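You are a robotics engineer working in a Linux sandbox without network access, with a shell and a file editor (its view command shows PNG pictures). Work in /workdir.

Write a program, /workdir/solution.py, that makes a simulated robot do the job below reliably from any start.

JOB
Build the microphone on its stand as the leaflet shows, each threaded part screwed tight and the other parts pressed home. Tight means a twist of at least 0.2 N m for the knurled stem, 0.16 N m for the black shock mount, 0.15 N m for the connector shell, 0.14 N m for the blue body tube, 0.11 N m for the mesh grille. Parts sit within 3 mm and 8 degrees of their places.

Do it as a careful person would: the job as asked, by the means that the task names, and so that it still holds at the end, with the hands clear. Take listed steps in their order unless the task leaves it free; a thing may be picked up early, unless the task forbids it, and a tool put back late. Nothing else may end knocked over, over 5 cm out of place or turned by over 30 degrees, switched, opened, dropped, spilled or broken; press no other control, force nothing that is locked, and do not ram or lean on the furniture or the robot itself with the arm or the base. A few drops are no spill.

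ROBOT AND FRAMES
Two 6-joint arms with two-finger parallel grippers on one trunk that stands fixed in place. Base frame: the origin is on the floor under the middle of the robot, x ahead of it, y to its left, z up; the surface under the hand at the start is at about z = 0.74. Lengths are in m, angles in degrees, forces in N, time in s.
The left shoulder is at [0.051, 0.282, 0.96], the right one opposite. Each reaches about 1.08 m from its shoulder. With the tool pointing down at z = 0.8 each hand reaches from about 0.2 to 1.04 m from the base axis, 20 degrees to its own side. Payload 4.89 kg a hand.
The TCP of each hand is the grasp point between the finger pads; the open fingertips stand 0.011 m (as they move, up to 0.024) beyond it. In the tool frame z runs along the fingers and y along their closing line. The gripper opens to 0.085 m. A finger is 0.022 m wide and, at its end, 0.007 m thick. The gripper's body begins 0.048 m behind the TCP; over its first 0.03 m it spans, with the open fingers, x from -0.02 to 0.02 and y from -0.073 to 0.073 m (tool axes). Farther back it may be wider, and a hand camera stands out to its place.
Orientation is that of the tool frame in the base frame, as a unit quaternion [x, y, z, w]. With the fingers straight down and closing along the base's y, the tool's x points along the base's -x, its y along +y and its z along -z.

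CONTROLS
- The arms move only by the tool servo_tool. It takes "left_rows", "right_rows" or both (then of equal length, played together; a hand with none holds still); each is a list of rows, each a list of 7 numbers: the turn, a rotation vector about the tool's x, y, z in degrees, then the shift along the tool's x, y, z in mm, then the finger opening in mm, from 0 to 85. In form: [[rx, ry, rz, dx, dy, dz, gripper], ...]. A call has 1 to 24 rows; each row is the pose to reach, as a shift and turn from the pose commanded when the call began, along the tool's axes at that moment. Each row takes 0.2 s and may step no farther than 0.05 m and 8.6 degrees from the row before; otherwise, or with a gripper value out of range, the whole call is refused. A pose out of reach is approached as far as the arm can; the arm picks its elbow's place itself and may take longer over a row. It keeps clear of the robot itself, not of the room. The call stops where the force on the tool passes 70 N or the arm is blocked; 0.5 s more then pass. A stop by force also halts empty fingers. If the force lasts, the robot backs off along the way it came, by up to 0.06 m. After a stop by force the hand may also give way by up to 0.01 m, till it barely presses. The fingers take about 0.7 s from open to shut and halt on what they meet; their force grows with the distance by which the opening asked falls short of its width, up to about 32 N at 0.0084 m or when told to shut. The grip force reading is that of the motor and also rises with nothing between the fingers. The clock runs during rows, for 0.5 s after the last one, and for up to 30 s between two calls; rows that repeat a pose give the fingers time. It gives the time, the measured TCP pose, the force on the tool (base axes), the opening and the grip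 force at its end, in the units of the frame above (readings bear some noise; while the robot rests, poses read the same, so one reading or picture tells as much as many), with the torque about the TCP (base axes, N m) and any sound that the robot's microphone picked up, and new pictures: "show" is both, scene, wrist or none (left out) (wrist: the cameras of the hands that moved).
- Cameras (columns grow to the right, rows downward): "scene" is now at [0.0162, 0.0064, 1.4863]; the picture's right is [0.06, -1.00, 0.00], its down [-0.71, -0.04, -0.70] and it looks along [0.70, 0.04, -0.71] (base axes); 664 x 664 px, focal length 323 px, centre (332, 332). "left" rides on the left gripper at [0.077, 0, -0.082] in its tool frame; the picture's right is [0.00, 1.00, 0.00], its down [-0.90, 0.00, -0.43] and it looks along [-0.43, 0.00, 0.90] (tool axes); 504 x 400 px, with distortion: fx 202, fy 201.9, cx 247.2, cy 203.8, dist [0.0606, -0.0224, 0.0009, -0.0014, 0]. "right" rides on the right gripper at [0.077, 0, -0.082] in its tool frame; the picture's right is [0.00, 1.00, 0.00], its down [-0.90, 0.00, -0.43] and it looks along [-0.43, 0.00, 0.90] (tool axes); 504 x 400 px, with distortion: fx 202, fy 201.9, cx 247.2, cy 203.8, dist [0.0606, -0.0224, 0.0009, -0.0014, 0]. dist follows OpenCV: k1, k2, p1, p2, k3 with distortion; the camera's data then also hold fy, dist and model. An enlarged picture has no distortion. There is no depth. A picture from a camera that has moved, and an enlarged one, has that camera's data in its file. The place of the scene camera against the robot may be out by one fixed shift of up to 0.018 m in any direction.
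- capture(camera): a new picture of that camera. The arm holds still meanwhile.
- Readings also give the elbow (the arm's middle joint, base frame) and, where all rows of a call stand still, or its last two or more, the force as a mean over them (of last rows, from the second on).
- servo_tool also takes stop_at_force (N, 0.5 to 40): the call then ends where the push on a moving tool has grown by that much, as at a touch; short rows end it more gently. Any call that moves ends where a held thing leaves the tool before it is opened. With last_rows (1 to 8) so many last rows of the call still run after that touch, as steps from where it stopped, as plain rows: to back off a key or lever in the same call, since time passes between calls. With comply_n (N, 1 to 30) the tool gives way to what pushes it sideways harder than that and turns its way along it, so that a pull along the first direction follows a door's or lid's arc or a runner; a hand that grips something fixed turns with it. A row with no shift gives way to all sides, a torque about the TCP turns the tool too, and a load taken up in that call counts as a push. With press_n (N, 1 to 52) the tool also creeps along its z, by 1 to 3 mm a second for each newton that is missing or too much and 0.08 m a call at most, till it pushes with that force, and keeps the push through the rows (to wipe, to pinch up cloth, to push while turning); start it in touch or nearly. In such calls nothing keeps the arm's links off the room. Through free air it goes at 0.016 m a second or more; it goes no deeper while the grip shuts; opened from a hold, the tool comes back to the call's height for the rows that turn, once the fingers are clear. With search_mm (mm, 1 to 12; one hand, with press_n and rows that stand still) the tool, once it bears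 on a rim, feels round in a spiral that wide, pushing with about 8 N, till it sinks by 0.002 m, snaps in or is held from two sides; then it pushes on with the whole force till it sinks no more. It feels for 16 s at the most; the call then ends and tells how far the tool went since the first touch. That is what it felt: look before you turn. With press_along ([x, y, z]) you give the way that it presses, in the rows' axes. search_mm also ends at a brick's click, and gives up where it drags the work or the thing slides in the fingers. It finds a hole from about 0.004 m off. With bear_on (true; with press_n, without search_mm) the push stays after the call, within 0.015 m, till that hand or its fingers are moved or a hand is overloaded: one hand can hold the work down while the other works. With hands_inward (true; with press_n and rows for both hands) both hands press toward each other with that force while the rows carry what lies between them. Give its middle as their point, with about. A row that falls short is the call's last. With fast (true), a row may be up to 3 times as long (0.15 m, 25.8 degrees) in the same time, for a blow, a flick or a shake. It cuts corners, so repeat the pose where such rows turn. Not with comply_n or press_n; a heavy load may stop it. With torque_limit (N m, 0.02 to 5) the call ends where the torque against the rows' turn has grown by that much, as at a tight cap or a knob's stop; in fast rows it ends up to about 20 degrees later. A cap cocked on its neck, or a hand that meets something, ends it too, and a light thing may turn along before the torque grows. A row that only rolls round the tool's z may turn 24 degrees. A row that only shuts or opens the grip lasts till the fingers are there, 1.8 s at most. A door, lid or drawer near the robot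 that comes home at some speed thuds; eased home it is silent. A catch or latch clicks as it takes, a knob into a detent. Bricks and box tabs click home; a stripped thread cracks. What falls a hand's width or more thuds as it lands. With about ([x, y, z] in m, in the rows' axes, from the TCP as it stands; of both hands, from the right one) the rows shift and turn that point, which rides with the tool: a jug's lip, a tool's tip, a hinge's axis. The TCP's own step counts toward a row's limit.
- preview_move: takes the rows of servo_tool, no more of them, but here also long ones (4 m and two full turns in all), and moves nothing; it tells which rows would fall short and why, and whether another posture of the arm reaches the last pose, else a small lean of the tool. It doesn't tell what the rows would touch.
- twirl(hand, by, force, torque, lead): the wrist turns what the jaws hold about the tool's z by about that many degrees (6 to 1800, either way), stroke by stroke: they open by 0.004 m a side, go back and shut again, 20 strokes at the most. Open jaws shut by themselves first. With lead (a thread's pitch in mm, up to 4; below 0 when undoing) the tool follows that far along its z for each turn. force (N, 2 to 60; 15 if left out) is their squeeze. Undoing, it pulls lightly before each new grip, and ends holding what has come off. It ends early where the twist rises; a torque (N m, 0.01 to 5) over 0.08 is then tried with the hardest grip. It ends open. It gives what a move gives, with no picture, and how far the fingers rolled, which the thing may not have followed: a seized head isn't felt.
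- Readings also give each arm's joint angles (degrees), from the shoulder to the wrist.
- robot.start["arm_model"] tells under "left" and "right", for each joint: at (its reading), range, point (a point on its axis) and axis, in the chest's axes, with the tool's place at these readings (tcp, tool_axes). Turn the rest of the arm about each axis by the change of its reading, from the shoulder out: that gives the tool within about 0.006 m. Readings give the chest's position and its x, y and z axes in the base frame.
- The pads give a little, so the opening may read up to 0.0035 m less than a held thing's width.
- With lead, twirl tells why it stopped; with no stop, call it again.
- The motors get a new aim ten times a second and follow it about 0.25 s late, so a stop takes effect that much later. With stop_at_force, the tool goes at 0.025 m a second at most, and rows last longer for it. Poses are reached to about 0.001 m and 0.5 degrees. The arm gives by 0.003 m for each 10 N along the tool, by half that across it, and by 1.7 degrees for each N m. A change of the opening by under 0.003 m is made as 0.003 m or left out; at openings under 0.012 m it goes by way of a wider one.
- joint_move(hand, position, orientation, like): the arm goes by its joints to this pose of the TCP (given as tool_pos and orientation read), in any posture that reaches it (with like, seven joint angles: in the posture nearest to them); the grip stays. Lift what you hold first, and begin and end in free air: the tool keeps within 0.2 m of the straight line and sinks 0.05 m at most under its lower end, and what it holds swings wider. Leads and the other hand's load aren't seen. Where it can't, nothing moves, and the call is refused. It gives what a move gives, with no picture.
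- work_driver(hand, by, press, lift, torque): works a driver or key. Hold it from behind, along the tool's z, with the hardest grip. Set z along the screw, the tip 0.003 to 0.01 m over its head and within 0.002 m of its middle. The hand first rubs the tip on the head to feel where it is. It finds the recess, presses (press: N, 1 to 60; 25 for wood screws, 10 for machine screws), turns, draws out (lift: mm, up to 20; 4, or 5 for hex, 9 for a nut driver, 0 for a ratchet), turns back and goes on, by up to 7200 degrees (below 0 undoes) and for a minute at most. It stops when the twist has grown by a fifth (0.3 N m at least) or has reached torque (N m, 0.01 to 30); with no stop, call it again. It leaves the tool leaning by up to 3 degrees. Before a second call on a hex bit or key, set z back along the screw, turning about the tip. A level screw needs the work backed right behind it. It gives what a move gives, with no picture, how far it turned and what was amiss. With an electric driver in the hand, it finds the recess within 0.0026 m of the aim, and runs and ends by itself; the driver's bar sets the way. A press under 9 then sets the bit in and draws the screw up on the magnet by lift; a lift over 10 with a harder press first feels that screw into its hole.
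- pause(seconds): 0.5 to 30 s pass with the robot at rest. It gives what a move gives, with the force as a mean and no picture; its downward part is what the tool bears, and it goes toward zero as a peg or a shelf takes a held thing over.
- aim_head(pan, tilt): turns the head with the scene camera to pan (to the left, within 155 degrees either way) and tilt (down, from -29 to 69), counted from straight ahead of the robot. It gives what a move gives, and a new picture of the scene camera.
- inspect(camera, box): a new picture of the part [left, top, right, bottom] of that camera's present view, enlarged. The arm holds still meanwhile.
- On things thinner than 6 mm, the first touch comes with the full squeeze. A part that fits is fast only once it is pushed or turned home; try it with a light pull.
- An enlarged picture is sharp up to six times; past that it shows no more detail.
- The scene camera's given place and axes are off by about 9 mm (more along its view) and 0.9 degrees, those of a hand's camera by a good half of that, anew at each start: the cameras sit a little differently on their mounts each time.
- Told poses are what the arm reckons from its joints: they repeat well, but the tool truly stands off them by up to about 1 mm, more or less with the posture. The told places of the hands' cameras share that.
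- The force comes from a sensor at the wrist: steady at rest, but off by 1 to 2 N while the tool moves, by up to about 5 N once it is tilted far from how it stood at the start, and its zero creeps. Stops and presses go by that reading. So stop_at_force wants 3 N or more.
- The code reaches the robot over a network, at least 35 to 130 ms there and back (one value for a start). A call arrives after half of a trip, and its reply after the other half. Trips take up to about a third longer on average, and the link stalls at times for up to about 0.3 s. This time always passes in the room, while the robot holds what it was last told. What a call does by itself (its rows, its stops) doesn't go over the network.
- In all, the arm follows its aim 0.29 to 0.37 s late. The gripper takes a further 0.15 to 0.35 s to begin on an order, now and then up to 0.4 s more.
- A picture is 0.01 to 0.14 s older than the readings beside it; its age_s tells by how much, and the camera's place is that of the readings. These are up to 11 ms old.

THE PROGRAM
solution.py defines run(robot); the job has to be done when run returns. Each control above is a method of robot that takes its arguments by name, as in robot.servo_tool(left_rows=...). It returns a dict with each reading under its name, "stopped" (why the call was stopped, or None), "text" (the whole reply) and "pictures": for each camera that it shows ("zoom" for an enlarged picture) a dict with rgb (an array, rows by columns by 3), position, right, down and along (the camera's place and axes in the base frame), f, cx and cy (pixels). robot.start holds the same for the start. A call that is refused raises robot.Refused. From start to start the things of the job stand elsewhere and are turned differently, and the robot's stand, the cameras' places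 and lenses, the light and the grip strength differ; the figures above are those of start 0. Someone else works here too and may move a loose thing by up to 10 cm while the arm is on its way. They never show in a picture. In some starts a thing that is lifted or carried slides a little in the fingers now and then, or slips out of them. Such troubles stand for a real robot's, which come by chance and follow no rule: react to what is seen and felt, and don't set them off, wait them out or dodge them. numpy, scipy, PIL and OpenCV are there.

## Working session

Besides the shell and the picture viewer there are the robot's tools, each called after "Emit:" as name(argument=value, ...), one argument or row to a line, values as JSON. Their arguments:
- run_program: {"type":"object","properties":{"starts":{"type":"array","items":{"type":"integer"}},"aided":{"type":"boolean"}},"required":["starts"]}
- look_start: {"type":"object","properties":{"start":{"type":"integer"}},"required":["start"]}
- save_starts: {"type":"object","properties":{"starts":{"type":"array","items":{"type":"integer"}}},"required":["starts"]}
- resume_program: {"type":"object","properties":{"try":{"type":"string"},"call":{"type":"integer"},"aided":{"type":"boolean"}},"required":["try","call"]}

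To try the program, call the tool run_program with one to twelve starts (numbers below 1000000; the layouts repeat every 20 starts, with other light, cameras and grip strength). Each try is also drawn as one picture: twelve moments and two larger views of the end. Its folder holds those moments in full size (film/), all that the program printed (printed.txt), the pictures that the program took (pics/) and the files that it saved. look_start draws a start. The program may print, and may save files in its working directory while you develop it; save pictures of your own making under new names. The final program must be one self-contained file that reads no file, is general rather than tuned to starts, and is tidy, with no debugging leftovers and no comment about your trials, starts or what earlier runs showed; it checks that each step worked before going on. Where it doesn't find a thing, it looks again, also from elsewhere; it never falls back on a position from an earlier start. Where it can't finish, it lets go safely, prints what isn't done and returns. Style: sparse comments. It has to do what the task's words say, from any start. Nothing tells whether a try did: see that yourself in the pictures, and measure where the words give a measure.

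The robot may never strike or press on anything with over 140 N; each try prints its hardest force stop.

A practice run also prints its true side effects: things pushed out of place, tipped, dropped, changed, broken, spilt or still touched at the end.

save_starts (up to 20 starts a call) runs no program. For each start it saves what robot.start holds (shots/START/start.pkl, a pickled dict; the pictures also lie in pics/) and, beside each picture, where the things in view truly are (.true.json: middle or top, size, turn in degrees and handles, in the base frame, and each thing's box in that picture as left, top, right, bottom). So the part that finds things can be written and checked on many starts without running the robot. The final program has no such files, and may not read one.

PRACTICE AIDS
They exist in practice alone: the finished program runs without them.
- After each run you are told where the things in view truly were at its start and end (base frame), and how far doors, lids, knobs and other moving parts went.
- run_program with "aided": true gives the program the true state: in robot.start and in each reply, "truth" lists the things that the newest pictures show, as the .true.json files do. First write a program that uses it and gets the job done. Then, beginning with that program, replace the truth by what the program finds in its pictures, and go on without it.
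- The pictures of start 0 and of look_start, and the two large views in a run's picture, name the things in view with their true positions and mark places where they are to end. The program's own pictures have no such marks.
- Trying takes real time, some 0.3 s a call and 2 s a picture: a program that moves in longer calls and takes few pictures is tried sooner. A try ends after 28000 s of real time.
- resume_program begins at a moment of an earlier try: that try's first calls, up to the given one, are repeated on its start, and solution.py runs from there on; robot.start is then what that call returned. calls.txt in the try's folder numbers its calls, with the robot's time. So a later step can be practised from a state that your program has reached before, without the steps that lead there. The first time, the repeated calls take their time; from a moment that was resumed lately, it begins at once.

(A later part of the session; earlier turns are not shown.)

Emit:
run_program(
  starts=[501,503,505,508,512,519],
  aided=true,
)

```text
start 501: the program ran to its end; ended at 1756 s after 619 calls; force stops 0; side effects: none; picture: runs/069_start501/film.png
truly, at the start (base frame, m): heavy round stand foot middle [0.514, 0.001, 0.772], turned -91.0 degrees; red rubber damper middle [0.383, 0.159, 0.757], turned 59.0 degrees; knurled stem middle [0.393, 0.068, 0.765], turned 131.0 degrees; black shock mount middle [0.514, 0.351, 0.767], turned 179.0 degrees; connector shell middle [0.501, 0.183, 0.774], turned 55.0 degrees; copper output transformer middle [0.633, 0.281, 0.764], turned 23.0 degrees; green circuit board middle [0.374, -0.352, 0.757], turned -49.0 degrees; blue body tube middle [0.584, -0.376, 0.776], turned -126.0 degrees; cream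 capsule deck middle [0.526, -0.126, 0.766], turned 107.0 degrees; gold microphone capsule middle [0.511, -0.278, 0.758], turned 51.0 degrees; mesh grille middle [0.492, -0.35, 0.777], turned -40.0 degrees; pop screen middle [0.427, -0.313, 0.878], turned -92.0 degrees; microphone work board middle [0.625, -0.018, 0.754], turned -92.0 degrees; microphone leaflet middle [0.787, -0.022, 0.885], turned -92.0 degrees
truly, at the end (base frame, m): heavy round stand foot middle [0.514, 0.001, 0.772], turned -91.0 degrees; red rubber damper middle [0.514, 0.001, 0.777], turned 29.0 degrees; knurled stem middle [0.391, 0.066, 0.765], turned -140.0 degrees; black shock mount middle [0.514, 0.351, 0.767], turned 179.0 degrees; connector shell middle [0.534, 0.166, 0.774], turned 60.0 degrees; copper output transformer middle [0.633, 0.281, 0.764], turned 23.0 degrees; green circuit board middle [0.373, -0.352, 0.757], turned -49.0 degrees; blue body tube middle [0.581, -0.374, 0.776], turned 153.0 degrees; cream capsule deck middle [0.526, -0.126, 0.766], turned 107.0 degrees; gold microphone capsule middle [0.511, -0.278, 0.758], turned 51.0 degrees; mesh grille middle [0.489, -0.352, 0.777], turned -127.0 degrees; pop screen middle [0.454, -0.035, 0.786], turned -169.0 degrees
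shell: the left hand has no free way
shell: the left hand has no free way
shell: the left hand has no free way
shell: the left hand has no free way
shell: the left hand has no free way
damper: the damper slipped out of the fingers
damper: the damper is not where it was
tube: 'NoneType' object is not subscriptable
grille: 'NoneType' object is not subscriptable
circuit board: 'NoneType' object is not subscriptable
transformer: matmul: Input operand 0 does not have enough dimensions (has 0, gufunc core with signature (n?,k),(k,m?)->(n?,m?) requires 1)
mount: matmul: Input operand 0 does not have enough dimensions (has 0, gufunc core with signature (n?,k),(k,m?)->(n?,m?) requires 1)
left: ['mount'] 619 calls

start 503: the program ran to its end; ended at 2083 s after 900 calls; force stops 0; side effects: none; picture: runs/069_start503/film.png
truly, at the start (base frame, m): heavy round stand foot middle [0.51, 0.07, 0.772], turned -9.0 degrees; red rubber damper middle [0.702, 0.1, 0.757], turned -114.0 degrees; knurled stem middle [0.484, 0.395, 0.765], turned -157.0 degrees; black shock mount middle [0.601, 0.417, 0.767], turned -14.0 degrees; connector shell middle [0.665, 0.251, 0.774], turned -80.0 degrees; copper output transformer middle [0.578, 0.214, 0.764], turned 18.0 degrees; green circuit board middle [0.428, -0.075, 0.75], turned 46.0 degrees; blue body tube middle [0.596, -0.235, 0.776], turned 116.0 degrees; cream capsule deck middle [0.642, -0.17, 0.766], turned 164.0 degrees; gold microphone capsule middle [0.455, -0.171, 0.758], turned -5.0 degrees; mesh grille middle [0.733, -0.29, 0.777], turned 180.0 degrees; pop screen middle [0.513, -0.252, 0.878], turned -90.0 degrees; microphone leaflet middle [0.864, 0.05, 0.885], turned -90.0 degrees;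 microphone work board middle [0.702, 0.049, 0.754], turned -90.0 degrees
truly, at the end (base frame, m): heavy round stand foot middle [0.51, 0.07, 0.772], turned -9.0 degrees; red rubber damper middle [0.702, 0.1, 0.757], turned -118.0 degrees; knurled stem middle [0.581, 0.337, 0.771], turned -139.0 degrees; black shock mount middle [0.515, 0.317, 0.767], turned -16.0 degrees; connector shell middle [0.554, 0.087, 0.794], turned -2.0 degrees; copper output transformer middle [0.523, 0.038, 0.784], turned 12.0 degrees; green circuit board middle [0.552, 0.053, 0.787], turned 71.0 degrees; blue body tube middle [0.517, -0.106, 0.795], turned 177.0 degrees; cream capsule deck middle [0.615, 0.064, 0.764], turned -27.0 degrees; gold microphone capsule middle [0.455, -0.171, 0.758], turned -5.0 degrees; mesh grille middle [0.6, -0.062, 0.788], turned 178.0 degrees; pop screen middle [0.514, -0.373, 0.78], turned -90.0 degrees
pop screen: the part found no way in
pop screen: the stand has been moved
pop screen: the stand has been moved
transformer: the transformer slipped out of the fingers
deck: the deck slipped out of the fingers
deck: the deck is not where it was
deck: the deck is not where it was
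mount: the mount slipped out of the fingers
shell: the shell slipped out of the fingers
tube: the tube slipped out of the fingers
damper: the damper slipped out of the fingers
stem: the stem slipped out of the fingers
circuit board: the circuit board slipped out of the fingers
grille: the grille slipped out of the fingers
left: ['grille'] 900 calls

start 505: the program ran to its end; ended at 2078 s after 752 calls; force stops 0; side effects: studio mic grille on the floor; picture: runs/069_start505/film.png
truly, at the start (base frame, m): heavy round stand foot middle [0.493, 0.03, 0.772], turned -92.0 degrees; red rubber damper middle [0.313, -0.053, 0.757], turned 176.0 degrees; knurled stem middle [0.498, 0.142, 0.765], turned -106.0 degrees; black shock mount middle [0.448, 0.38, 0.767], turned 16.0 degrees; connector shell middle [0.593, 0.261, 0.774], turned 148.0 degrees; copper output transformer middle [0.339, 0.042, 0.764], turned 67.0 degrees; green circuit board middle [0.48, -0.348, 0.757], turned -136.0 degrees; blue body tube middle [0.559, -0.282, 0.776], turned -13.0 degrees; cream capsule deck middle [0.321, -0.178, 0.766], turned -156.0 degrees; gold microphone capsule middle [0.487, -0.107, 0.758], turned 126.0 degrees; mesh grille middle [0.307, -0.258, 0.777], turned 117.0 degrees; pop screen middle [0.369, -0.267, 0.878], turned -92.0 degrees; microphone leaflet middle [0.729, 0.023, 0.885], turned -92.0 degrees; microphone work board middle [0.568, 0.028, 0.754], turned -92.0 degrees
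truly, at the end (base frame, m): heavy round stand foot middle [0.493, 0.03, 0.772], turned -92.0 degrees; red rubber damper middle [0.313, -0.053, 0.757], turned 176.0 degrees; knurled stem middle [0.551, 0.168, 0.771], turned 101.0 degrees; black shock mount middle [0.475, 0.351, 0.767], turned 16.0 degrees; connector shell middle [0.573, 0.21, 0.774], turned 150.0 degrees; copper output transformer middle [0.423, 0.209, 0.764], turned 37.0 degrees; green circuit board middle [0.459, -0.25, 0.757], turned 26.0 degrees; blue body tube middle [0.493, -0.243, 0.776], turned 174.0 degrees; cream capsule deck middle [0.321, -0.178, 0.766], turned -156.0 degrees; gold microphone capsule middle [0.507, -0.044, 0.793], turned -119.0 degrees; mesh grille middle [0.055, -0.273, 0.025], turned -50.0 degrees; pop screen middle [0.431, 0.032, 0.898], turned -91.0 degrees
tube: the tube slipped out of the fingers
shell: the left hand has no free way
mount: the left hand has no free way
circuit board: the circuit board slipped out of the fingers
stem: the stem slipped out of the fingers
transformer: the transformer slipped out of the fingers
capsule: the capsule slipped out of the fingers
capsule: the capsule is not where it was
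left: ['capsule'] 752 calls

start 508: the program ran to its end; ended at 1892 s after 827 calls; force stops 0; side effects: none; picture: runs/069_start508/film.png
truly, at the start (base frame, m): heavy round stand foot middle [0.394, -0.16, 0.772], turned 72.0 degrees; red rubber damper middle [0.505, 0.17, 0.757], turned -179.0 degrees; knurled stem middle [0.553, -0.149, 0.765], turned 129.0 degrees; black shock mount middle [0.375, 0.19, 0.767], turned 71.0 degrees; connector shell middle [0.359, 0.006, 0.774], turned 94.0 degrees; copper output transformer middle [0.55, 0.12, 0.764], turned -179.0 degrees; green circuit board middle [0.462, -0.297, 0.757], turned -152.0 degrees; blue body tube middle [0.574, -0.498, 0.776], turned -167.0 degrees; cream capsule deck middle [0.335, -0.384, 0.766], turned 143.0 degrees; gold microphone capsule middle [0.602, -0.407, 0.758], turned -20.0 degrees; mesh grille middle [0.523, -0.422, 0.777], turned -152.0 degrees; pop screen middle [0.355, -0.472, 0.878], turned -87.0 degrees; microphone leaflet middle [0.69, -0.153, 0.885], turned -87.0 degrees; microphone work board middle [0.528, -0.162, 0.754], turned -87.0 degrees
truly, at the end (base frame, m): heavy round stand foot middle [0.394, -0.16, 0.772], turned 72.0 degrees; red rubber damper middle [0.482, 0.14, 0.757], turned 175.0 degrees; knurled stem middle [0.551, -0.151, 0.765], turned -144.0 degrees; black shock mount middle [0.375, 0.189, 0.767], turned 74.0 degrees; connector shell middle [0.381, -0.099, 0.794], turned 108.0 degrees; copper output transformer middle [0.533, 0.135, 0.764], turned -177.0 degrees; green circuit board middle [0.534, -0.24, 0.776], turned 18.0 degrees; blue body tube middle [0.568, -0.497, 0.795], turned 118.0 degrees; cream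 capsule deck middle [0.337, -0.284, 0.766], turned 158.0 degrees; gold microphone capsule middle [0.342, -0.393, 0.773], turned -21.0 degrees; mesh grille middle [0.466, -0.354, 0.788], turned 154.0 degrees; pop screen middle [0.483, -0.194, 0.768], turned -26.0 degrees
pop screen: the pop screen slipped out of the fingers
grille: the grille slipped out of the fingers
tube: the tube slipped out of the fingers
stem: the stem is not where it was
deck: the deck slipped out of the fingers
transformer: the transformer slipped out of the fingers
capsule: the capsule slipped out of the fingers
circuit board: something is in the way of the fingers at the circuit board
circuit board: the circuit board slipped out of the fingers
shell: the shell slipped out of the fingers
mount: the mount slipped out of the fingers
damper: the damper slipped out of the fingers
left: ['damper'] 827 calls

start 512: the program ran to its end; ended at 2343 s after 1087 calls; force stops 0; side effects: none; picture: runs/069_start512/film.png
truly, at the start (base frame, m): heavy round stand foot middle [0.629, -0.046, 0.772], turned -90.0 degrees; red rubber damper middle [0.736, 0.218, 0.757], turned 129.0 degrees; knurled stem middle [0.456, 0.043, 0.765], turned 155.0 degrees; black shock mount middle [0.529, 0.279, 0.767], turned 41.0 degrees; connector shell middle [0.649, 0.245, 0.774], turned -25.0 degrees; copper output transformer middle [0.526, 0.169, 0.764], turned -76.0 degrees; green circuit board middle [0.468, -0.184, 0.757], turned -177.0 degrees; blue body tube middle [0.461, -0.271, 0.776], turned -20.0 degrees; cream capsule deck middle [0.616, -0.417, 0.766], turned 42.0 degrees; gold microphone capsule middle [0.715, -0.402, 0.758], turned -163.0 degrees; mesh grille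 middle [0.691, -0.317, 0.777], turned 148.0 degrees; pop screen middle [0.513, -0.346, 0.878], turned -90.0 degrees; microphone work board middle [0.704, -0.047, 0.754], turned -90.0 degrees; microphone leaflet middle [0.866, -0.047, 0.885], turned -90.0 degrees
truly, at the end (base frame, m): heavy round stand foot middle [0.629, -0.046, 0.772], turned -90.0 degrees; red rubber damper middle [0.736, 0.218, 0.757], turned 129.0 degrees; knurled stem middle [0.504, 0.034, 0.771], turned -149.0 degrees; black shock mount middle [0.613, 0.006, 0.787], turned 23.0 degrees; connector shell middle [0.629, 0.218, 0.774], turned -29.0 degrees; copper output transformer middle [0.526, 0.169, 0.764], turned -76.0 degrees; green circuit board middle [0.524, -0.113, 0.776], turned -150.0 degrees; blue body tube middle [0.624, -0.245, 0.795], turned 55.0 degrees; cream capsule deck middle [0.612, -0.376, 0.766], turned 62.0 degrees; gold microphone capsule middle [0.591, -0.074, 0.778], turned 52.0 degrees; mesh grille middle [0.662, -0.363, 0.777], turned -126.0 degrees; pop screen middle [0.596, -0.2, 0.77], turned -23.0 degrees
pop screen: the pop screen slipped out of the fingers
pop screen: the pop screen is not where it was
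circuit board: the circuit board slipped out of the fingers
shell: the shell slipped out of the fingers
mount: the mount slipped out of the fingers
mount: the mount is not where it was
mount: the mount is not where it was
stem: the stem slipped out of the fingers
stem: the stem is not where it was
stem: the stem is not where it was
capsule: the capsule slipped out of the fingers
deck: the deck slipped out of the fingers
tube: the tube is not where it was
tube: the tube is not where it was
tube: the tube is not where it was
tube: the tube slipped out of the fingers
left: ['tube'] 1087 calls

start 519: the program ran to its end; ended at 2508 s after 1067 calls; force stops 0; side effects: none; picture: runs/069_start519/film.png
truly, at the start (base frame, m): heavy round stand foot middle [0.607, 0.07, 0.772], turned -174.0 degrees; red rubber damper middle [0.47, -0.059, 0.757], turned 39.0 degrees; knurled stem middle [0.401, 0.108, 0.765], turned -140.0 degrees; black shock mount middle [0.463, 0.297, 0.767], turned -166.0 degrees; connector shell middle [0.626, 0.272, 0.774], turned 73.0 degrees; copper output transformer middle [0.457, 0.055, 0.764], turned 0.0 degrees; green circuit board middle [0.448, -0.402, 0.757], turned 61.0 degrees; blue body tube middle [0.519, -0.361, 0.776], turned 19.0 degrees; cream capsule deck middle [0.518, -0.128, 0.766], turned -15.0 degrees; gold microphone capsule middle [0.681, -0.29, 0.758], turned -152.0 degrees; mesh grille middle [0.421, -0.202, 0.777], turned -4.0 degrees; pop screen middle [0.458, -0.31, 0.878], turned -90.0 degrees; microphone leaflet middle [0.81, -0.01, 0.885], turned -90.0 degrees; microphone work board middle [0.648, -0.01, 0.754], turned -90.0 degrees
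truly, at the end (base frame, m): heavy round stand foot middle [0.607, 0.07, 0.772], turned -174.0 degrees; red rubber damper middle [0.592, 0.06, 0.792], turned -56.0 degrees; knurled stem middle [0.57, -0.07, 0.771], turned 161.0 degrees; black shock mount middle [0.479, 0.177, 0.767], turned -126.0 degrees; connector shell middle [0.647, 0.21, 0.774], turned -114.0 degrees; copper output transformer middle [0.61, 0.1, 0.784], turned -70.0 degrees; green circuit board middle [0.538, -0.048, 0.776], turned 14.0 degrees; blue body tube middle [0.519, -0.358, 0.776], turned 99.0 degrees; cream capsule deck middle [0.589, -0.147, 0.766], turned -22.0 degrees; gold microphone capsule middle [0.681, -0.29, 0.758], turned -151.0 degrees; mesh grille middle [0.545, -0.167, 0.792], turned 13.0 degrees; pop screen middle [0.553, -0.206, 0.768], turned -56.0 degrees
pop screen: the blade did not snap in
pop screen: the part found no way in
pop screen: the part met something above its place
mount: the mount slipped out of the fingers
stem: the stem slipped out of the fingers
stem: the stem slipped out of the fingers
shell: the shell slipped out of the fingers
circuit board: the circuit board slipped out of the fingers
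grille: the grille slipped out of the fingers
deck: the deck is not where it was
deck: the deck is not where it was
deck: the deck is not where it was
damper: the damper slipped out of the fingers
damper: the damper is not where it was
transformer: the transformer slipped out of the fingers
left: ['transformer'] 1067 calls
```

```bash
cd /workdir/runs; for d in 069_start*; do echo "== $d"; grep -E "DROP|RECOVERED|LOST|!!|GUARD|no drop" $d/log.txt | cut -c1-230; done
```

```text
== 069_start501
 171   363 !! in build_in the left hand has no free way ['build_in', 'travel', '_go']
 214   434 !! in build_in the left hand has no free way ['build_in', 'travel', '_go']
 257   504 !! in build_in the left hand has no free way ['build_in', 'travel', '_go']
 300   574 !! in build_in the left hand has no free way ['build_in', 'travel', '_go']
 343   644 !! in build_in the left hand has no free way ['build_in', 'travel', '_go']
 343   644 GUARD
 343   644 LOST shell  (array([-181.17, -100.2 ,   22.  ]), 0)
 371   690 DROP damper at [ -14.82 -113.     66.2 ]
 372   696 !! in fail the damper slipped out of the fingers ['fail']
 408   814 !! in sight the damper is not where it was ['sight', 'lose']
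 427   875 GUARD
 427   875 LOST damper  (array([ -14.92, -112.07,   25.  ]), 0)
 434   902 !! BUG Traceback (most recent call last):
 463  1038 GUARD
 463  1038 LOST tube  (array([358.75, -38.02,  24.  ]), 90)
 470  1064 !! BUG Traceback (most recent call last):
 499  1200 GUARD
 499  1200 LOST grille  (array([ 338.49, -130.42,   25.  ]), 90)
 506  1227 !! BUG Traceback (most recent call last):
 538  1373 GUARD
 538  1373 LOST circuit board  (array([ 340.67, -246.4 ,    5.  ]), 92)
 538  1373 !! BUG Traceback (most recent call last):
 575  1546 GUARD
 575  1546 LOST transformer  (array([-297.11,    1.63,   12.  ]), 0)
 575  1546 !! BUG Traceback (most recent call last):
 616  1732 GUARD
 616  1732 LOST mount  (array([-364.86, -118.66,   15.  ]), 0)
== 069_start503
 219   453 !! in fail the part found no way in ['fail']
 242   497 !! in check_stack the stand has been moved ['check_stack']
 265   537 !! in check_stack the stand has been moved ['check_stack']
 265   537 GUARD
 265   537 LOST pop screen  (array([ 119.22, -202.34,  185.  ]), 1)
 306   613 DROP transformer at [ -17.71 -190.75  160.95]
 307   618 !! in fail the transformer slipped out of the fingers ['fail']
 343   775 GUARD
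 343   775 LOST transformer  (array([   8.34, -175.83,   32.  ]), 153)
 368   832 DROP deck at [ -21.77 -192.16  235.3 ]
 369   837 !! in fail the deck slipped out of the fingers ['fail']
 401   928 !! in sight the deck is not where it was ['sight', 'lose']
 430  1004 !! in sight the deck is not where it was ['sight', 'lose']
 449  1048 GUARD
 449  1048 LOST deck  (array([ -29.55, -152.65,   32.  ]), 135)
 475  1105 DROP mount at [-228.42 -169.59   49.45]
 476  1108 !! in fail the mount slipped out of the fingers ['fail']
 499  1142 RECOVERED mount err [1.82 0.5  0.2 ] tilt 0/0
 516  1168 DROP shell at [ -34.62 -178.07  128.5 ]
 517  1173 !! in fail the shell slipped out of the fingers ['fail']
 550  1317 GUARD
 550  1317 LOST shell  (array([ -34.53, -147.63,   42.  ]), 0)
 601  1432 DROP tube at [ 116.17 -189.39  101.2 ]
 602  1435 !! in fail the tube slipped out of the fingers ['fail']
 625  1476 RECOVERED tube err [0.1  1.15 0.4 ] tilt 0/0
 650  1520 DROP damper at [-21.25 -45.97  38.3 ]
 651  1523 !! in fail the damper slipped out of the fingers ['fail']
 673  1557 RECOVERED damper err [ 0.44  0.5  -0.4 ] tilt 0/0
 716  1632 DROP stem at [-237.34 -123.84   66.6 ]
 717  1636 !! in fail the stem slipped out of the fingers ['fail']
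 739  1676 RECOVERED stem err [1.09 0.42 0.  ] tilt 0/0
 797  1788 DROP circuit board at [ -20.72 -192.92  189.8 ]
 798  1792 !! in fail the circuit board slipped out of the fingers ['fail']
 824  1918 GUARD
 824  1918 LOST circuit board  (array([  -1.54, -149.78,   35.  ]), 90)
 875  2034 DROP grille at [  92.89 -140.57  186.65]
 876  2038 !! in fail the grille slipped out of the fingers ['fail']
 899  2079 RECOVERED grille err [-0.3   1.4  -0.25] tilt 0/0
== 069_start505
 222   482 DROP tube at [187.57 -83.69  84.3 ]
 223   485 !! in fail the tube slipped out of the fingers ['fail']
 260   629 GUARD
 260   629 LOST tube  (array([228.36, -53.81,  43.  ]), 0)
 283   681 !! in build_in the left hand has no free way ['build_in', 'travel', '_go']
 333   853 GUARD
 333   853 LOST shell  (array([-181.14,   -0.28,   22.  ]), 0)
 359   919 !! in build_in the left hand has no free way ['build_in', 'travel', '_go']
 413  1107 GUARD
 413  1107 LOST mount  (array([-320.61, -100.89,   15.  ]), 0)
 430  1145 DROP circuit board at [359.68 -81.63  47.15]
 431  1151 !! in fail the circuit board slipped out of the fingers ['fail']
 470  1309 GUARD
 470  1309 LOST circuit board  (array([ 280.57, -100.49,    5.  ]), 92)
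 489  1360 DROP stem at [-139.77  -19.21   41.3 ]
 490  1365 !! in fail the stem slipped out of the fingers ['fail']
 573  1607 RECOVERED stem err [ 0.19 -0.82 -0.  ] tilt 0/0
 606  1669 DROP transformer at [-83.24 -62.78 304.75]
 607  1678 !! in fail the transformer slipped out of the fingers ['fail']
 637  1732 RECOVERED transformer err [ 0.75 -0.28  0.25] tilt 0/0 yaw 0.5
 698  1858 DROP capsule at [ 37.49 -66.13 222.9 ]
 699  1864 !! in fail the capsule slipped out of the fingers ['fail']
 739  2018 !! in sight the capsule is not where it was ['sight', 'lose']
 751  2050 GUARD
 751  2050 LOST capsule  (array([ 73.44, -58.78,  41.  ]), 0)
== 069_start508
  88   195 DROP pop screen at [100.15 -97.59 186.1 ]
  89   199 !! in fail the pop screen slipped out of the fingers ['fail']
 107   306 GUARD
 107   306 LOST pop screen  (array([ 33.47, -34.57,  17.  ]), 86)
 159   437 DROP grille at [148.49 -98.77  78.15]
 160   440 !! in fail the grille slipped out of the fingers ['fail']
 202   576 RECOVERED grille err [ 0.79 -0.57 -0.25] tilt 0/0
 246   659 DROP tube at [276.36  32.01  91.6 ]
 247   662 !! in fail the tube slipped out of the fingers ['fail']
 269   700 RECOVERED tube err [0.2  0.59 0.4 ] tilt 0/0
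 276   713 !! in sight_upright the stem is not where it was ['sight_upright', 'lose']
 316   864 GUARD
 316   864 LOST stem  (array([-9.43, 22.88, 13.  ]), 90)
 366   952 DROP deck at [  69.  -181.4  109.3]
 367   956 !! in fail the deck slipped out of the fingers ['fail']
 389   989 RECOVERED deck err [-0.15  0.04 -0.5 ] tilt 0/0
 421  1049 DROP transformer at [-293.81   -5.53   48.95]
 422  1052 !! in fail the transformer slipped out of the fingers ['fail']
 451  1100 RECOVERED transformer err [ 0.27 -0.44  0.25] tilt 0/0 yaw 0.4
 469  1137 DROP capsule at [244.71  -5.65  54.57]
 470  1140 !! in fail the capsule slipped out of the fingers ['fail']
 553  1290 RECOVERED capsule err [ 0.08 -0.18 -0.  ] tilt 0/0 yaw 0.3
 567  1330 !! in fail something is in the way of the fingers at the circuit board ['fail']
 596  1380 DROP circuit board at [105.28   7.    37.97]
 597  1386 !! in fail the circuit board slipped out of the fingers ['fail']
 681  1541 RECOVERED circuit board err [ 0.07 -0.35  0.5 ] tilt 0/0 yaw 0.3
 706  1587 DROP shell at [ -33.05 -138.48  123.6 ]
 707  1591 !! in fail the shell slipped out of the fingers ['fail']
 737  1723 GUARD
 737  1723 LOST shell  (array([ -70.71, -144.  ,   42.  ]), 0)
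 762  1782 DROP mount at [-316.88 -147.76   49.05]
 763  1784 !! in fail the mount slipped out of the fingers ['fail']
 786  1823 RECOVERED mount err [0.58 0.39 1.28] tilt 1/0
 803  1850 DROP damper at [-251.86  -76.64   46.3 ]
 804  1853 !! in fail the damper slipped out of the fingers ['fail']
 826  1888 RECOVERED damper err [ 0.07 -0.28 -0.4 ] tilt 0/0
== 069_start512
  88   192 DROP pop screen at [ 215.12 -142.85  163.86]
  89   196 !! in fail the pop screen slipped out of the fingers ['fail']
 124   307 !! in sight_upright the pop screen is not where it was ['sight_upright', 'lose']
 133   316 GUARD
 133   316 LOST pop screen  (array([ 155.56, -107.53,   18.  ]), 85)
 191   453 DROP circuit board at [  50.17 -153.1   106.1 ]
 192   456 !! in fail the circuit board slipped out of the fingers ['fail']
 221   515 RECOVERED circuit board err [-0.96  0.69  0.5 ] tilt 0/0 yaw 0.9
 246   561 DROP shell at [-233.33  -63.61   56.  ]
 247   564 !! in fail the shell slipped out of the fingers ['fail']
 269   600 RECOVERED shell err [-0.11 -0.25 -0.6 ] tilt 0/0
 286   627 DROP mount at [  1.2  -76.63 113.2 ]
 287   632 !! in fail the mount slipped out of the fingers ['fail']
 424   941 !! in sight the mount is not where it was ['sight', 'lose']
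 554  1209 !! in sight the mount is not where it was ['sight', 'lose']
 582  1258 GUARD
 582  1258 LOST mount  (array([-45.43, -88.36,  38.  ]), 11)
 634  1361 DROP stem at [ -36.11 -139.64   71.  ]
 635  1364 !! in fail the stem slipped out of the fingers ['fail']
 650  1389 !! in sight_upright the stem is not where it was ['sight_upright', 'lose']
 665  1414 !! in sight_upright the stem is not where it was ['sight_upright', 'lose']
 713  1498 RECOVERED stem err [-0.53  0.51  0.  ] tilt 0/0
 796  1651 DROP capsule at [  0.81 -75.93 264.9 ]
 797  1657 !! in fail the capsule slipped out of the fingers ['fail']
 823  1786 GUARD
 823  1786 LOST capsule  (array([  28.55, -112.42,   26.  ]), 95)
 848  1850 DROP deck at [307.01 -93.54  60.7 ]
 849  1854 !! in fail the deck slipped out of the fingers ['fail']
 872  1889 RECOVERED deck err [-0.49  0.59 -0.5 ] tilt 0/0
 906  1960 !! in sight the tube is not where it was ['sight', 'lose']
 956  2061 !! in sight the tube is not where it was ['sight', 'lose']
1006  2163 !! in sight the tube is not where it was ['sight', 'lose']
1034  2225 DROP tube at [164.31 -83.8   66.72]
1035  2230 !! in fail the tube slipped out of the fingers ['fail']
1085  2336 RECOVERED tube err [-0.05  0.41  0.4 ] tilt 0/0
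== 069_start519
 136   308 !! in build_in the blade did not snap in ['build_in']
 261   564 !! in fail the part found no way in ['fail']
 292   620 !! in build_in the part met something above its place ['build_in', 'mate']
 292   620 GUARD
 292   620 LOST pop screen  (array([-215.34,  -37.32,  162.  ]), 6)
 320   671 DROP mount at [-158.13 -161.14   48.6 ]
 321   676 !! in fail the mount slipped out of the fingers ['fail']
 350   746 RECOVERED mount err [ 0.18 -0.71  0.2 ] tilt 0/0
 366   781 !! in fail the stem slipped out of the fingers ['fail']
 403   883 DROP stem at [ -11.21 -210.83   47.08]
 404   887 !! in fail the stem slipped out of the fingers ['fail']
 456   998 RECOVERED stem err [ 0.08 -0.25 -0.  ] tilt 0/0
 481  1046 DROP shell at [-79.   -42.57 135.3 ]
 482  1050 !! in fail the shell slipped out of the fingers ['fail']
 532  1149 RECOVERED shell err [ 0.88 -0.56 -0.6 ] tilt 0/0
 619  1323 DROP circuit board at [-26.51 -94.51 124.4 ]
 620  1328 !! in fail the circuit board slipped out of the fingers ['fail']
 649  1390 RECOVERED circuit board err [-0.05 -0.73  0.5 ] tilt 0/0 yaw 0.5
 666  1437 DROP grille at [ 138.77 -195.17   74.77]
 667  1442 !! in fail the grille slipped out of the fingers ['fail']
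 715  1544 RECOVERED grille err [-0.24 -0.75  0.48] tilt 11/11
 724  1566 !! in sight the deck is not where it was ['sight', 'lose']
 747  1605 !! in sight the deck is not where it was ['sight', 'lose']
 808  1808 !! in sight the deck is not where it was ['sight', 'lose']
 808  1808 GUARD
 808  1808 LOST deck  (array([136.53, -61.34,  14.  ]), 0)
 834  1862 DROP damper at [-79.75 -41.43  65.1 ]
 835  1866 !! in fail the damper slipped out of the fingers ['fail']
 978  2235 !! in sight_upright the damper is not where it was ['sight_upright', 'lose']
 996  2270 GUARD
 996  2270 LOST damper  (array([-70.45, -57.15,  40.  ]), 90)
1027  2328 DROP transformer at [-79.88 -42.17 161.45]
1028  2333 !! in fail the transformer slipped out of the fingers ['fail']
1066  2492 GUARD
1066  2492 LOST transformer  (array([-110.34,  -38.92,   32.  ]), 153)
```

```bash
cd /workdir/runs; for f in $(ls -d 0[3-6]*_start*); do [ -f $f/log.txt ] || continue; awk -v F=$f '/DROP/{d=NR} /took /{t=$0} /slipped out/{ if (NR-d>2) {print F, "|", t, "|", prev, "|", $0} } {prev=$0}' $f/log.txt | cut -c1-260; done
```

```text
045_start18 |  163   325 took stem w26.1 f 37.7 marks 630 err [-0.31  0.11  0.  ] tilt 0/0 |  163   325 took stem w26.1 f 37.7 marks 630 err [-0.31  0.11  0.  ] tilt 0/0 |  164   327 !! in touch the stem slipped out of the fingers ['touch', 'servo', 'fail']
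045_start3 |  157   332 took stem w25.6 f 35.7 marks 588 err [ 0.41 -0.2  -0.  ] tilt 0/0 |  159   337  . STOP stopped in row 6 (left hand): the held thing left the tool; the commanded pose is now the measured one [-0.1, 0.9, -0.3] |  159   337 !! in build_in 
050_start0 |  333   736 took mount w53.1 f 27.8 marks 2094 err [ 0.11 -0.05 -0.8 ] tilt 1/0 |  333   736 took mount w53.1 f 27.8 marks 2094 err [ 0.11 -0.05 -0.8 ] tilt 1/0 |  334   738 !! in touch the mount slipped out of the fingers ['touch', 'servo', 'fail'
050_start0 |  365   785 took mount w53.1 f 27.6 marks 2097 err [ 0.81 -0.13 -0.8 ] tilt 0/0 |  367   790  . STOP stopped in row 8 (left hand): the held thing left the tool; the commanded pose is now the measured one [-0.4, -0.4, 0.1] |  367   790 !! in build_i
050_start0 |  582  1304 took transformer w33.6 f 29.5 marks 585 err [-0.15  0.02 -0.65] tilt 0/0 yaw 0.5 |  582  1304 took transformer w33.6 f 29.5 marks 585 err [-0.15  0.02 -0.65] tilt 0/0 yaw 0.5 |  583  1306 !! in touch the transformer slipped out of the f
059_start310 | 1028  2225 took pop screen w11.6 f 36.7 marks 381 err [-0.82  0.15 -0.25] tilt 0/0 yaw -0.1 | 1188  2491  . STOP stopped in row 11 (right hand): the held thing left the tool; the commanded pose is now the measured one [0.8, 0.4, -0.1] | 1188  24
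059_start311 |  373   862 took shell w46.8 f 29.4 marks 1398 err [-0.66  0.33 -0.4 ] tilt 0/0 |  373   862 took shell w46.8 f 29.4 marks 1398 err [-0.66  0.33 -0.4 ] tilt 0/0 |  374   865 !! in fail the shell slipped out of the fingers ['fail']
061_start322 |   78   198 took circuit board w28.8 f 31.5 marks 822 err [ 0.57 -0.46  1.56] tilt 76/80 yaw -0.4 |   80   205  . STOP stopped in row 13 (right hand): the held thing left the tool; the commanded pose is now the measured one [-0.1, 0.4, -0.1] |   
061_start322 |  229   906 took tube w46.5 f 32.3 marks 693 err [-0.01  0.35  0.9 ] tilt 90/91 |  229   906 took tube w46.5 f 32.3 marks 693 err [-0.01  0.35  0.9 ] tilt 90/91 |  230   910 !! in fail the tube slipped out of the fingers ['fail']
065_start345 |  281   640 took mount w54.1 f 39.2 marks 2223 err [ 0.09 -0.1  -0.6 ] tilt 0/0 |  283   645  . STOP stopped in row 7 (left hand): the held thing left the tool; the commanded pose is now the measured one [-0.2, -0.2, -0.6] |  283   645 !! in fail
069_start519 |  365   778 took stem w25.7 f 39.8 marks 516 err [ 0.74 -1.44  0.1 ] tilt 90/90 |  365   778 took stem w25.7 f 39.8 marks 516 err [ 0.74 -1.44  0.1 ] tilt 90/90 |  366   781 !! in fail the stem slipped out of the fingers ['fail']
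```

```bash
cd /workdir/runs; sed -n 1,200p 069_start501/log.txt | awk '$1<175' | cut -c1-200
```

```text
  34    63 calibrated left [ -0.2   -0.12 -10.16] [ 0.42 -0.1  -0.4 ] m[0.81 0.75 0.6  0.56 0.74 0.85] err [-0.56  0.24] yaw 0.2 mat [120.83 139.55 157.84]
  58   115 calibrated right [ 2.46 -5.38  1.39] [-0.17  0.38 -0.49] m[0.74 0.74 0.72 0.71 0.8  0.83] err [-0.15  0.13] yaw 0.4 mat [134.76 147.34 160.24]
  58   115   find grille 6 0.76 err [ 3.81 -0.12  0.25] tilt 90/91 at [ 0.5  -0.35]
  58   115 surveyed; missing []
  58   115 ===== pop screen cpu 39
  65   152 upright pop screen m[0.61 0.67] err [0.4  0.57 0.11] tilt 0/0 yaw 0.9 over seat [315.26 -20.76]
  65   152 shift pop screen right cost 6.2 lean 45->34 tilt 79 w12 to [0.67 0.04]
  73   167 took pop screen w12.1 f 38.2 marks 1023 err [-0.05  0.58  0.11] tilt 0/0 yaw -0.2
  91   213 stack left m[0.77 0.76] err [-0.47  0.17] yaw 0.1
  91   213 foot left err [-0.47  0.17] yaw 0.2
  98   226 stack left m[0.62 0.6 ] err [-0.6   0.34] yaw 0.2
 105   240 sight left pop screen m[0.62 0.68] [1.42 1.23] err [-0.24 -0.36  1.27] tilt 79/80 yaw 0.4
 115   265 took pop screen w12.1 f 37.6 marks 1029 err [-0.2  -0.4   1.48] tilt 79/80 yaw 0.8
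 120   276   hover m[0.85] [ 0.77 -0.14  0.  ]
 122   278    blade m[0.59]
 124   279    foot m[0.85]
 124   279   blade [-1.46  0.81  1.45] err [-1.59 -2.16  5.38] tilt 0/0 yaw -0.5
 132   289   rim [1.79 0.06 4.98] err [ 72.92  -2.12 -20.73] tilt 0/0 yaw -1.0
 134   296   hop [ 0.08 -0.57 -5.92]  [-1.5  1.2 -0.2]
 137   303  . servo {'press_n': 25} ['heard: snap']  z277.1 F [-2.2, 0.8, 24.8] tz -0.1 j6 145.1 w12.1
 148   323 upright pop screen m[0.67 0.62] err [-0.55  0.46  0.16] tilt 0/0 yaw 0.1 over seat [ 0.21 -0.71]
 148   323 ===== shell cpu 53
 155   337 stack left m[0.72 0.67] err [-0.62  0.05] yaw -0.0
 162   349 sight left shell m[0.64 0.64] [1.23 1.27] err [-0.55 -0.61 -0.6 ] tilt 0/0
 170   360 took shell w47.5 f 35.7 marks 1470 err [-0.65 -0.65 -0.5 ] tilt 0/0
 171   363 !! in build_in the left hand has no free way ['build_in', 'travel', '_go']
```

```bash
cd /workdir/runs; awk '$1>=343 && $1<=440' 069_start501/log.txt | cut -c1-200; grep -A22 -m1 "BUG" 069_start501/log.txt | cut -c1-150 | tail -16
```

```text
 343   644 !! in build_in the left hand has no free way ['build_in', 'travel', '_go']
 343   644 GUARD
 343   644 LOST shell  (array([-181.17, -100.2 ,   22.  ]), 0)
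 347   652   hold 0.73/0.73 err [-0.11 -0.61 -0.8 ] tilt 0/0
 354   663 ===== damper cpu 83
 361   675 sight left damper m[0.74 0.88] [1.31 1.55] err [-0.35 -0.19 -0.4 ] tilt 0/0
 369   686 took damper w38.9 f 28.5 marks 543 err [-0.34 -0.19 -0.2 ] tilt 0/1
 371   690 DROP damper at [ -14.82 -113.     66.2 ]
 372   696  . STOP the held thing left the tool [0.4, 0.3, -1.7]
 372   696 !! in fail the damper slipped out of the fingers ['fail']
 376   706  . servo  ['heard: pop, thud']  z412.7 F [-0.3, -0.4, -1.8] tz -0.01 j6 90.6 w38.9
 388   731   find foot 1 0.59 err [-0.72  0.24] yaw -22.9 at [0.51 0.  ]
 391   740   find foot 1 0.57 err [-0.68  0.26] yaw -23.2 at [0.51 0.  ]
 398   784    damper err [ 15.8    0.63 -20.4 ] tilt 0/0
 398   784    tube err [ 6.82 -1.12 -0.1 ] tilt 90/90
 398   784    circuit board err [ 3.89 -1.18 -0.01] tilt 92/92 yaw 0.8
 398   784    grille err [6.81 1.88 0.25] tilt 90/90
 398   784    pop screen err [-454.   3035.   -662.13] tilt 0/75 yaw -11.0
 398   784 surveyed; missing []
 408   814 !! in sight the damper is not where it was ['sight', 'lose']
 420   840   find foot 1 0.47 err [-0.63  0.04] yaw -23.7 at [0.51 0.  ]
 423   850   find foot 1 0.48 err [-0.62  0.03] yaw -23.7 at [0.51 0.  ]
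 427   875 GUARD
 427   875 LOST damper  (array([ -14.92, -112.07,   25.  ]), 0)
 427   875 ===== tube cpu 197
 434   902 sight right tube m[0.83 0.82] [1.83 1.85] err [-0.3  -0.64  0.32] tilt 90/90
 434   902 !! BUG Traceback (most recent call last):
  File "/workdir/dev/full.py", line 1719, in prepare
    self.carry_out(self.next_move(joint, part))
                   ~~~~~~~~~~~~~~^^^^^^^^^^^^^
  File "/workdir/dev/full.py", line 1773, in next_move
    move = move or freeing_move(world, part)
                   ~~~~~~~~~~~~^^^^^^^^^^^^^
  File "/workdir/dev/full.py", line 1620, in freeing_move
    move, pop = best_move(world, part), world.things[POP]
                ~~~~~~~~~^^^^^^^^^^^^^
  File "/workdir/dev/full.py", line 1595, in best_move
    goals, costs = goals_for(world, thing, tilt, avoid)
                   ~~~~~~~~~^^^^^^^^^^^^^^^^^^^^^^^^^^^
  File "/workdir/dev/full.py", line 1547, in goals_for
    rests, spots, now = thing.resting(tilt, np.arange(0, 360, 20)), free_spots(world, thing, avoid), thing.T
                                                                    ~~~~~~~~~~^^^^^^^^^^^^^^^^^^^^^
  File "/workdir/dev/full.py", line 1523, in free_spots
```

```bash
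cd /workdir/runs; awk '$1>=58 && $1<=265' 069_start503/log.txt | cut -c1-170 | awk '!/hop/ || (n++%6==0)'; echo; awk '$1>=58 && $1<=292' 069_start519/log.txt | cut -c1-170 | awk '!/hop/ || (n++%6==0)'
```

```text
  58   116 calibrated right [0.34 5.66 0.01] [0.08 0.1  0.42] m[0.77 0.72 0.66 0.55 0.71 0.87] err [-0.29  1.92] yaw -0.2 mat [ 71.69  96.32 126.35]
  58   116   find circuit board 6 0.63 err [ 3.36  0.4  -5.01] tilt 92/76 yaw 2.5 at [ 0.43 -0.07]
  58   116 surveyed; missing []
  58   116 ===== pop screen cpu 43
  65   158 upright pop screen m[0.57 0.7 ] err [0.59 1.75 0.08] tilt 0/0 yaw 0.1 over seat [261.12 -20.8 ]
  65   158 shift pop screen right cost 5.9 lean 45->34 tilt 79 w12 to [ 0.72 -0.11]
  73   172 took pop screen w12.0 f 30.6 marks 1035 err [0.47 1.75 0.08] tilt 0/0 yaw -0.0
  89   206 stack right m[0.76 0.71] err [-0.3  1.8] yaw -0.2
  89   206 foot right err [-0.3  1.8] yaw -0.2
  96   219 stack right m[0.54 0.67] err [-0.09  1.63] yaw -0.3
 103   232 sight right pop screen m[0.68 0.73] [1.16 1.3 ] err [0.64 1.73 1.27] tilt 79/80 yaw -0.2
 113   254 took pop screen w12.0 f 30.5 marks 1023 err [-0.69  1.03  1.07] tilt 79/80 yaw -2.7
 118   265   hover m[0.69] [ 0.84 -0.01  0.  ]
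 120   266    blade m[0.84]
 122   267    foot m[0.83]
 122   267   blade [ 4.87  0.31 -4.93] err [ 8.43 -0.24  0.8 ] tilt 0/1 yaw -0.5
 131   279   hop [-0.24 -0.25  0.73] S [-0.5 -0.3 -0.3]
 131   279   rim [ 0.29 -0.    0.73] err [ 13.42  74.71 -23.73] tilt 0/1 yaw -0.5
 143   302   hop [ 0.15 -0.7  -0.3 ] S [-0.3 -0.5 -0.3]
 155   326   hop [-0.15  0.6  -0.1 ] S [-0.1 -1.2  0. ]
 167   351   hop [-0.75 -0.9  -0.2 ] S [-0.8 -1.1 -0.1]
 179   375   hop [0.35 0.8  0.  ] S [-0.4 -1.   0.1]
 191   398   hop [ 0.65  1.7  -0.2 ] S [-0.9 -0.2  0.2]
 203   422   hop [-0.35 -1.8  -0.1 ] S [-1.1 -1.3  0.1]
 215   446   hop [-1.25  0.5  -0.1 ] S [-0.7 -0.6  0. ]
 219   453 !! in fail the part found no way in ['fail']
 229   465    pop screen lost
 229   465 surveyed; missing []
 236   482 stack left m[0.66 0.74] err [0.62 0.32] yaw 0.9
 236   482 foot left err [0.62 0.32] yaw 0.9
 242   497 !! in check_stack the stand has been moved ['check_stack']
 252   506    pop screen lost
 252   506 surveyed; missing []
 259   522 stack left m[0.65 0.75] err [0.78 0.24] yaw 0.9
 259   522 foot left err [0.78 0.24] yaw 0.9
 265   537 !! in check_stack the stand has been moved ['check_stack']
 265   537 GUARD
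 265   537 LOST pop screen  (array([ 119.22, -202.34,  185.  ]), 1)

  58   121 calibrated right [-4.36 -5.1  -1.36] [-0.61  0.46 -0.92] m[0.74 0.8  0.59 0.59 0.74 0.78] err [ 0.56 -0.14] yaw 0.5 mat [ 80.74 108.58 126.91]
  58   121   find grille 6 0.78 err [ 3.34 -1.86  0.25] tilt 90/91 at [ 0.42 -0.2 ]
  58   121 surveyed; missing []
  58   121 ===== pop screen cpu 41
  65   162 upright pop screen m[0.54 0.66] err [ 0.15 -0.96 -0.65] tilt 0/0 yaw 0.4 over seat [465.32 -21.52]
  65   162 shift pop screen right cost 5.8 lean 45->34 tilt 79 w12 to [ 0.59 -0.35]
  73   175 took pop screen w12.1 f 42.0 marks 1011 err [-0.94 -0.97 -0.74] tilt 0/0 yaw 0.7
  89   211 stack right m[0.75 0.75] err [ 0.52 -0.18] yaw 0.5
  89   211 foot right err [ 0.52 -0.18] yaw 0.5
  96   223 stack right m[0.54 0.59] err [ 0.98 -0.19] yaw 0.6
 103   238 sight right pop screen m[0.63 0.71] [1.18 1.25] err [ 0.93 -1.08  1.27] tilt 79/80 yaw -0.1
 113   263 took pop screen w12.1 f 41.8 marks 1020 err [ 1.43 -1.09  1.17] tilt 79/80 yaw 0.5
 118   276   hover m[0.8] [ 1.42 -0.72 -0.  ]
 120   277    blade m[0.24]
 122   278    foot m[0.76]
 122   278   blade [ 0.81  1.05 -0.81] err [-31.81  -2.22  -0.13] tilt 0/2 yaw -0.4
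 132   295   hop [ 0.17 -0.66 -5.96]  [-0.3 -0.8 -0.1]
 134   300  . servo {'press_n': 25}   z269.0 F [-2.8, -1.3, 25.0] tz 0.08 j6 27.7 w12.1
 135   302   rim [-11.97   0.08 -11.66] err [-20.25 -77.97 -24.74] tilt 1/2 yaw -0.3
 136   308 !! in build_in the blade did not snap in ['build_in']
 146   318    pop screen lost
 146   318    tube err [ 3.24 -4.4  -0.1 ] tilt 90/90
 146   318    grille err [ 3.34 -4.86  0.25] tilt 90/90
 146   318    stem err [ 2.39 -3.31 -0.  ] tilt 90/90
 146   318 surveyed; missing []
 153   335 stack left m[0.72 0.69] err [ 0.33 -0.78] yaw 0.1
 153   335 foot left err [ 0.33 -0.78] yaw 0.1
 160   356   hover m[0.73] [ 2.16 -0.6  -0.  ]
 162   357    blade m[0.28]
 164   358    foot m[0.73]
 164   358   blade [ 1.47  0.92 -1.32] err [-32.98  -1.28  16.76] tilt 0/2 yaw 0.1
 173   371   rim [ 0.43 -0.    0.43] err [-22.03 -75.9   -7.73] tilt 0/2 yaw 0.0
 183   393   hop [0.57 0.16 0.2 ] S [ 0.6 -0.8  0.3]
 195   419   hop [ 0.65 -0.08  0.1 ] S [ 0.1 -0.8  1. ]
 207   446   hop [-0.95 -0.28  0.  ] S [ 0.7 -1.2  0.9]
 219   472   hop [ 0.57 -1.34  0.2 ] S [ 0.2 -0.7  0.7]
 231   499   hop [ 0.17 -0.64  0.  ] S [ 0.3 -0.9  0.7]
 243   525   hop [ 0.84  1.5  -0.19] S [ 0.  -0.8  0.3]
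 255   551   hop [ 1.47 -1.34  0.  ] S [-0.2 -0.8  0.6]
 261   564 !! in fail the part found no way in ['fail']
 271   574    pop screen lost
 271   574    tube err [ 3.24 -4.4  -0.1 ] tilt 90/90
 271   574    grille err [ 3.34 -4.86  0.25] tilt 90/90
 271   574    stem err [ 2.39 -3.31 -0.  ] tilt 90/90
 271   574 surveyed; missing []
 278   592 stack left m[0.72 0.69] err [ 0.24 -0.85] yaw 0.1
 278   592 foot left err [ 0.24 -0.85] yaw 0.1
 285   613   hover m[0.77] [ 2.44 -0.29 -0.  ]
 287   614    blade m[0.58]
 289   616    foot m[0.77]
 289   616   blade [-2.36 -2.55  2.38] err [-14.62  -2.02  22.88] tilt 0/6 yaw 0.2
 292   620 !! in build_in the part met something above its place ['build_in', 'mate']
 292   620 GUARD
 292   620 LOST pop screen  (array([-215.34,  -37.32,  162.  ]), 6)
```

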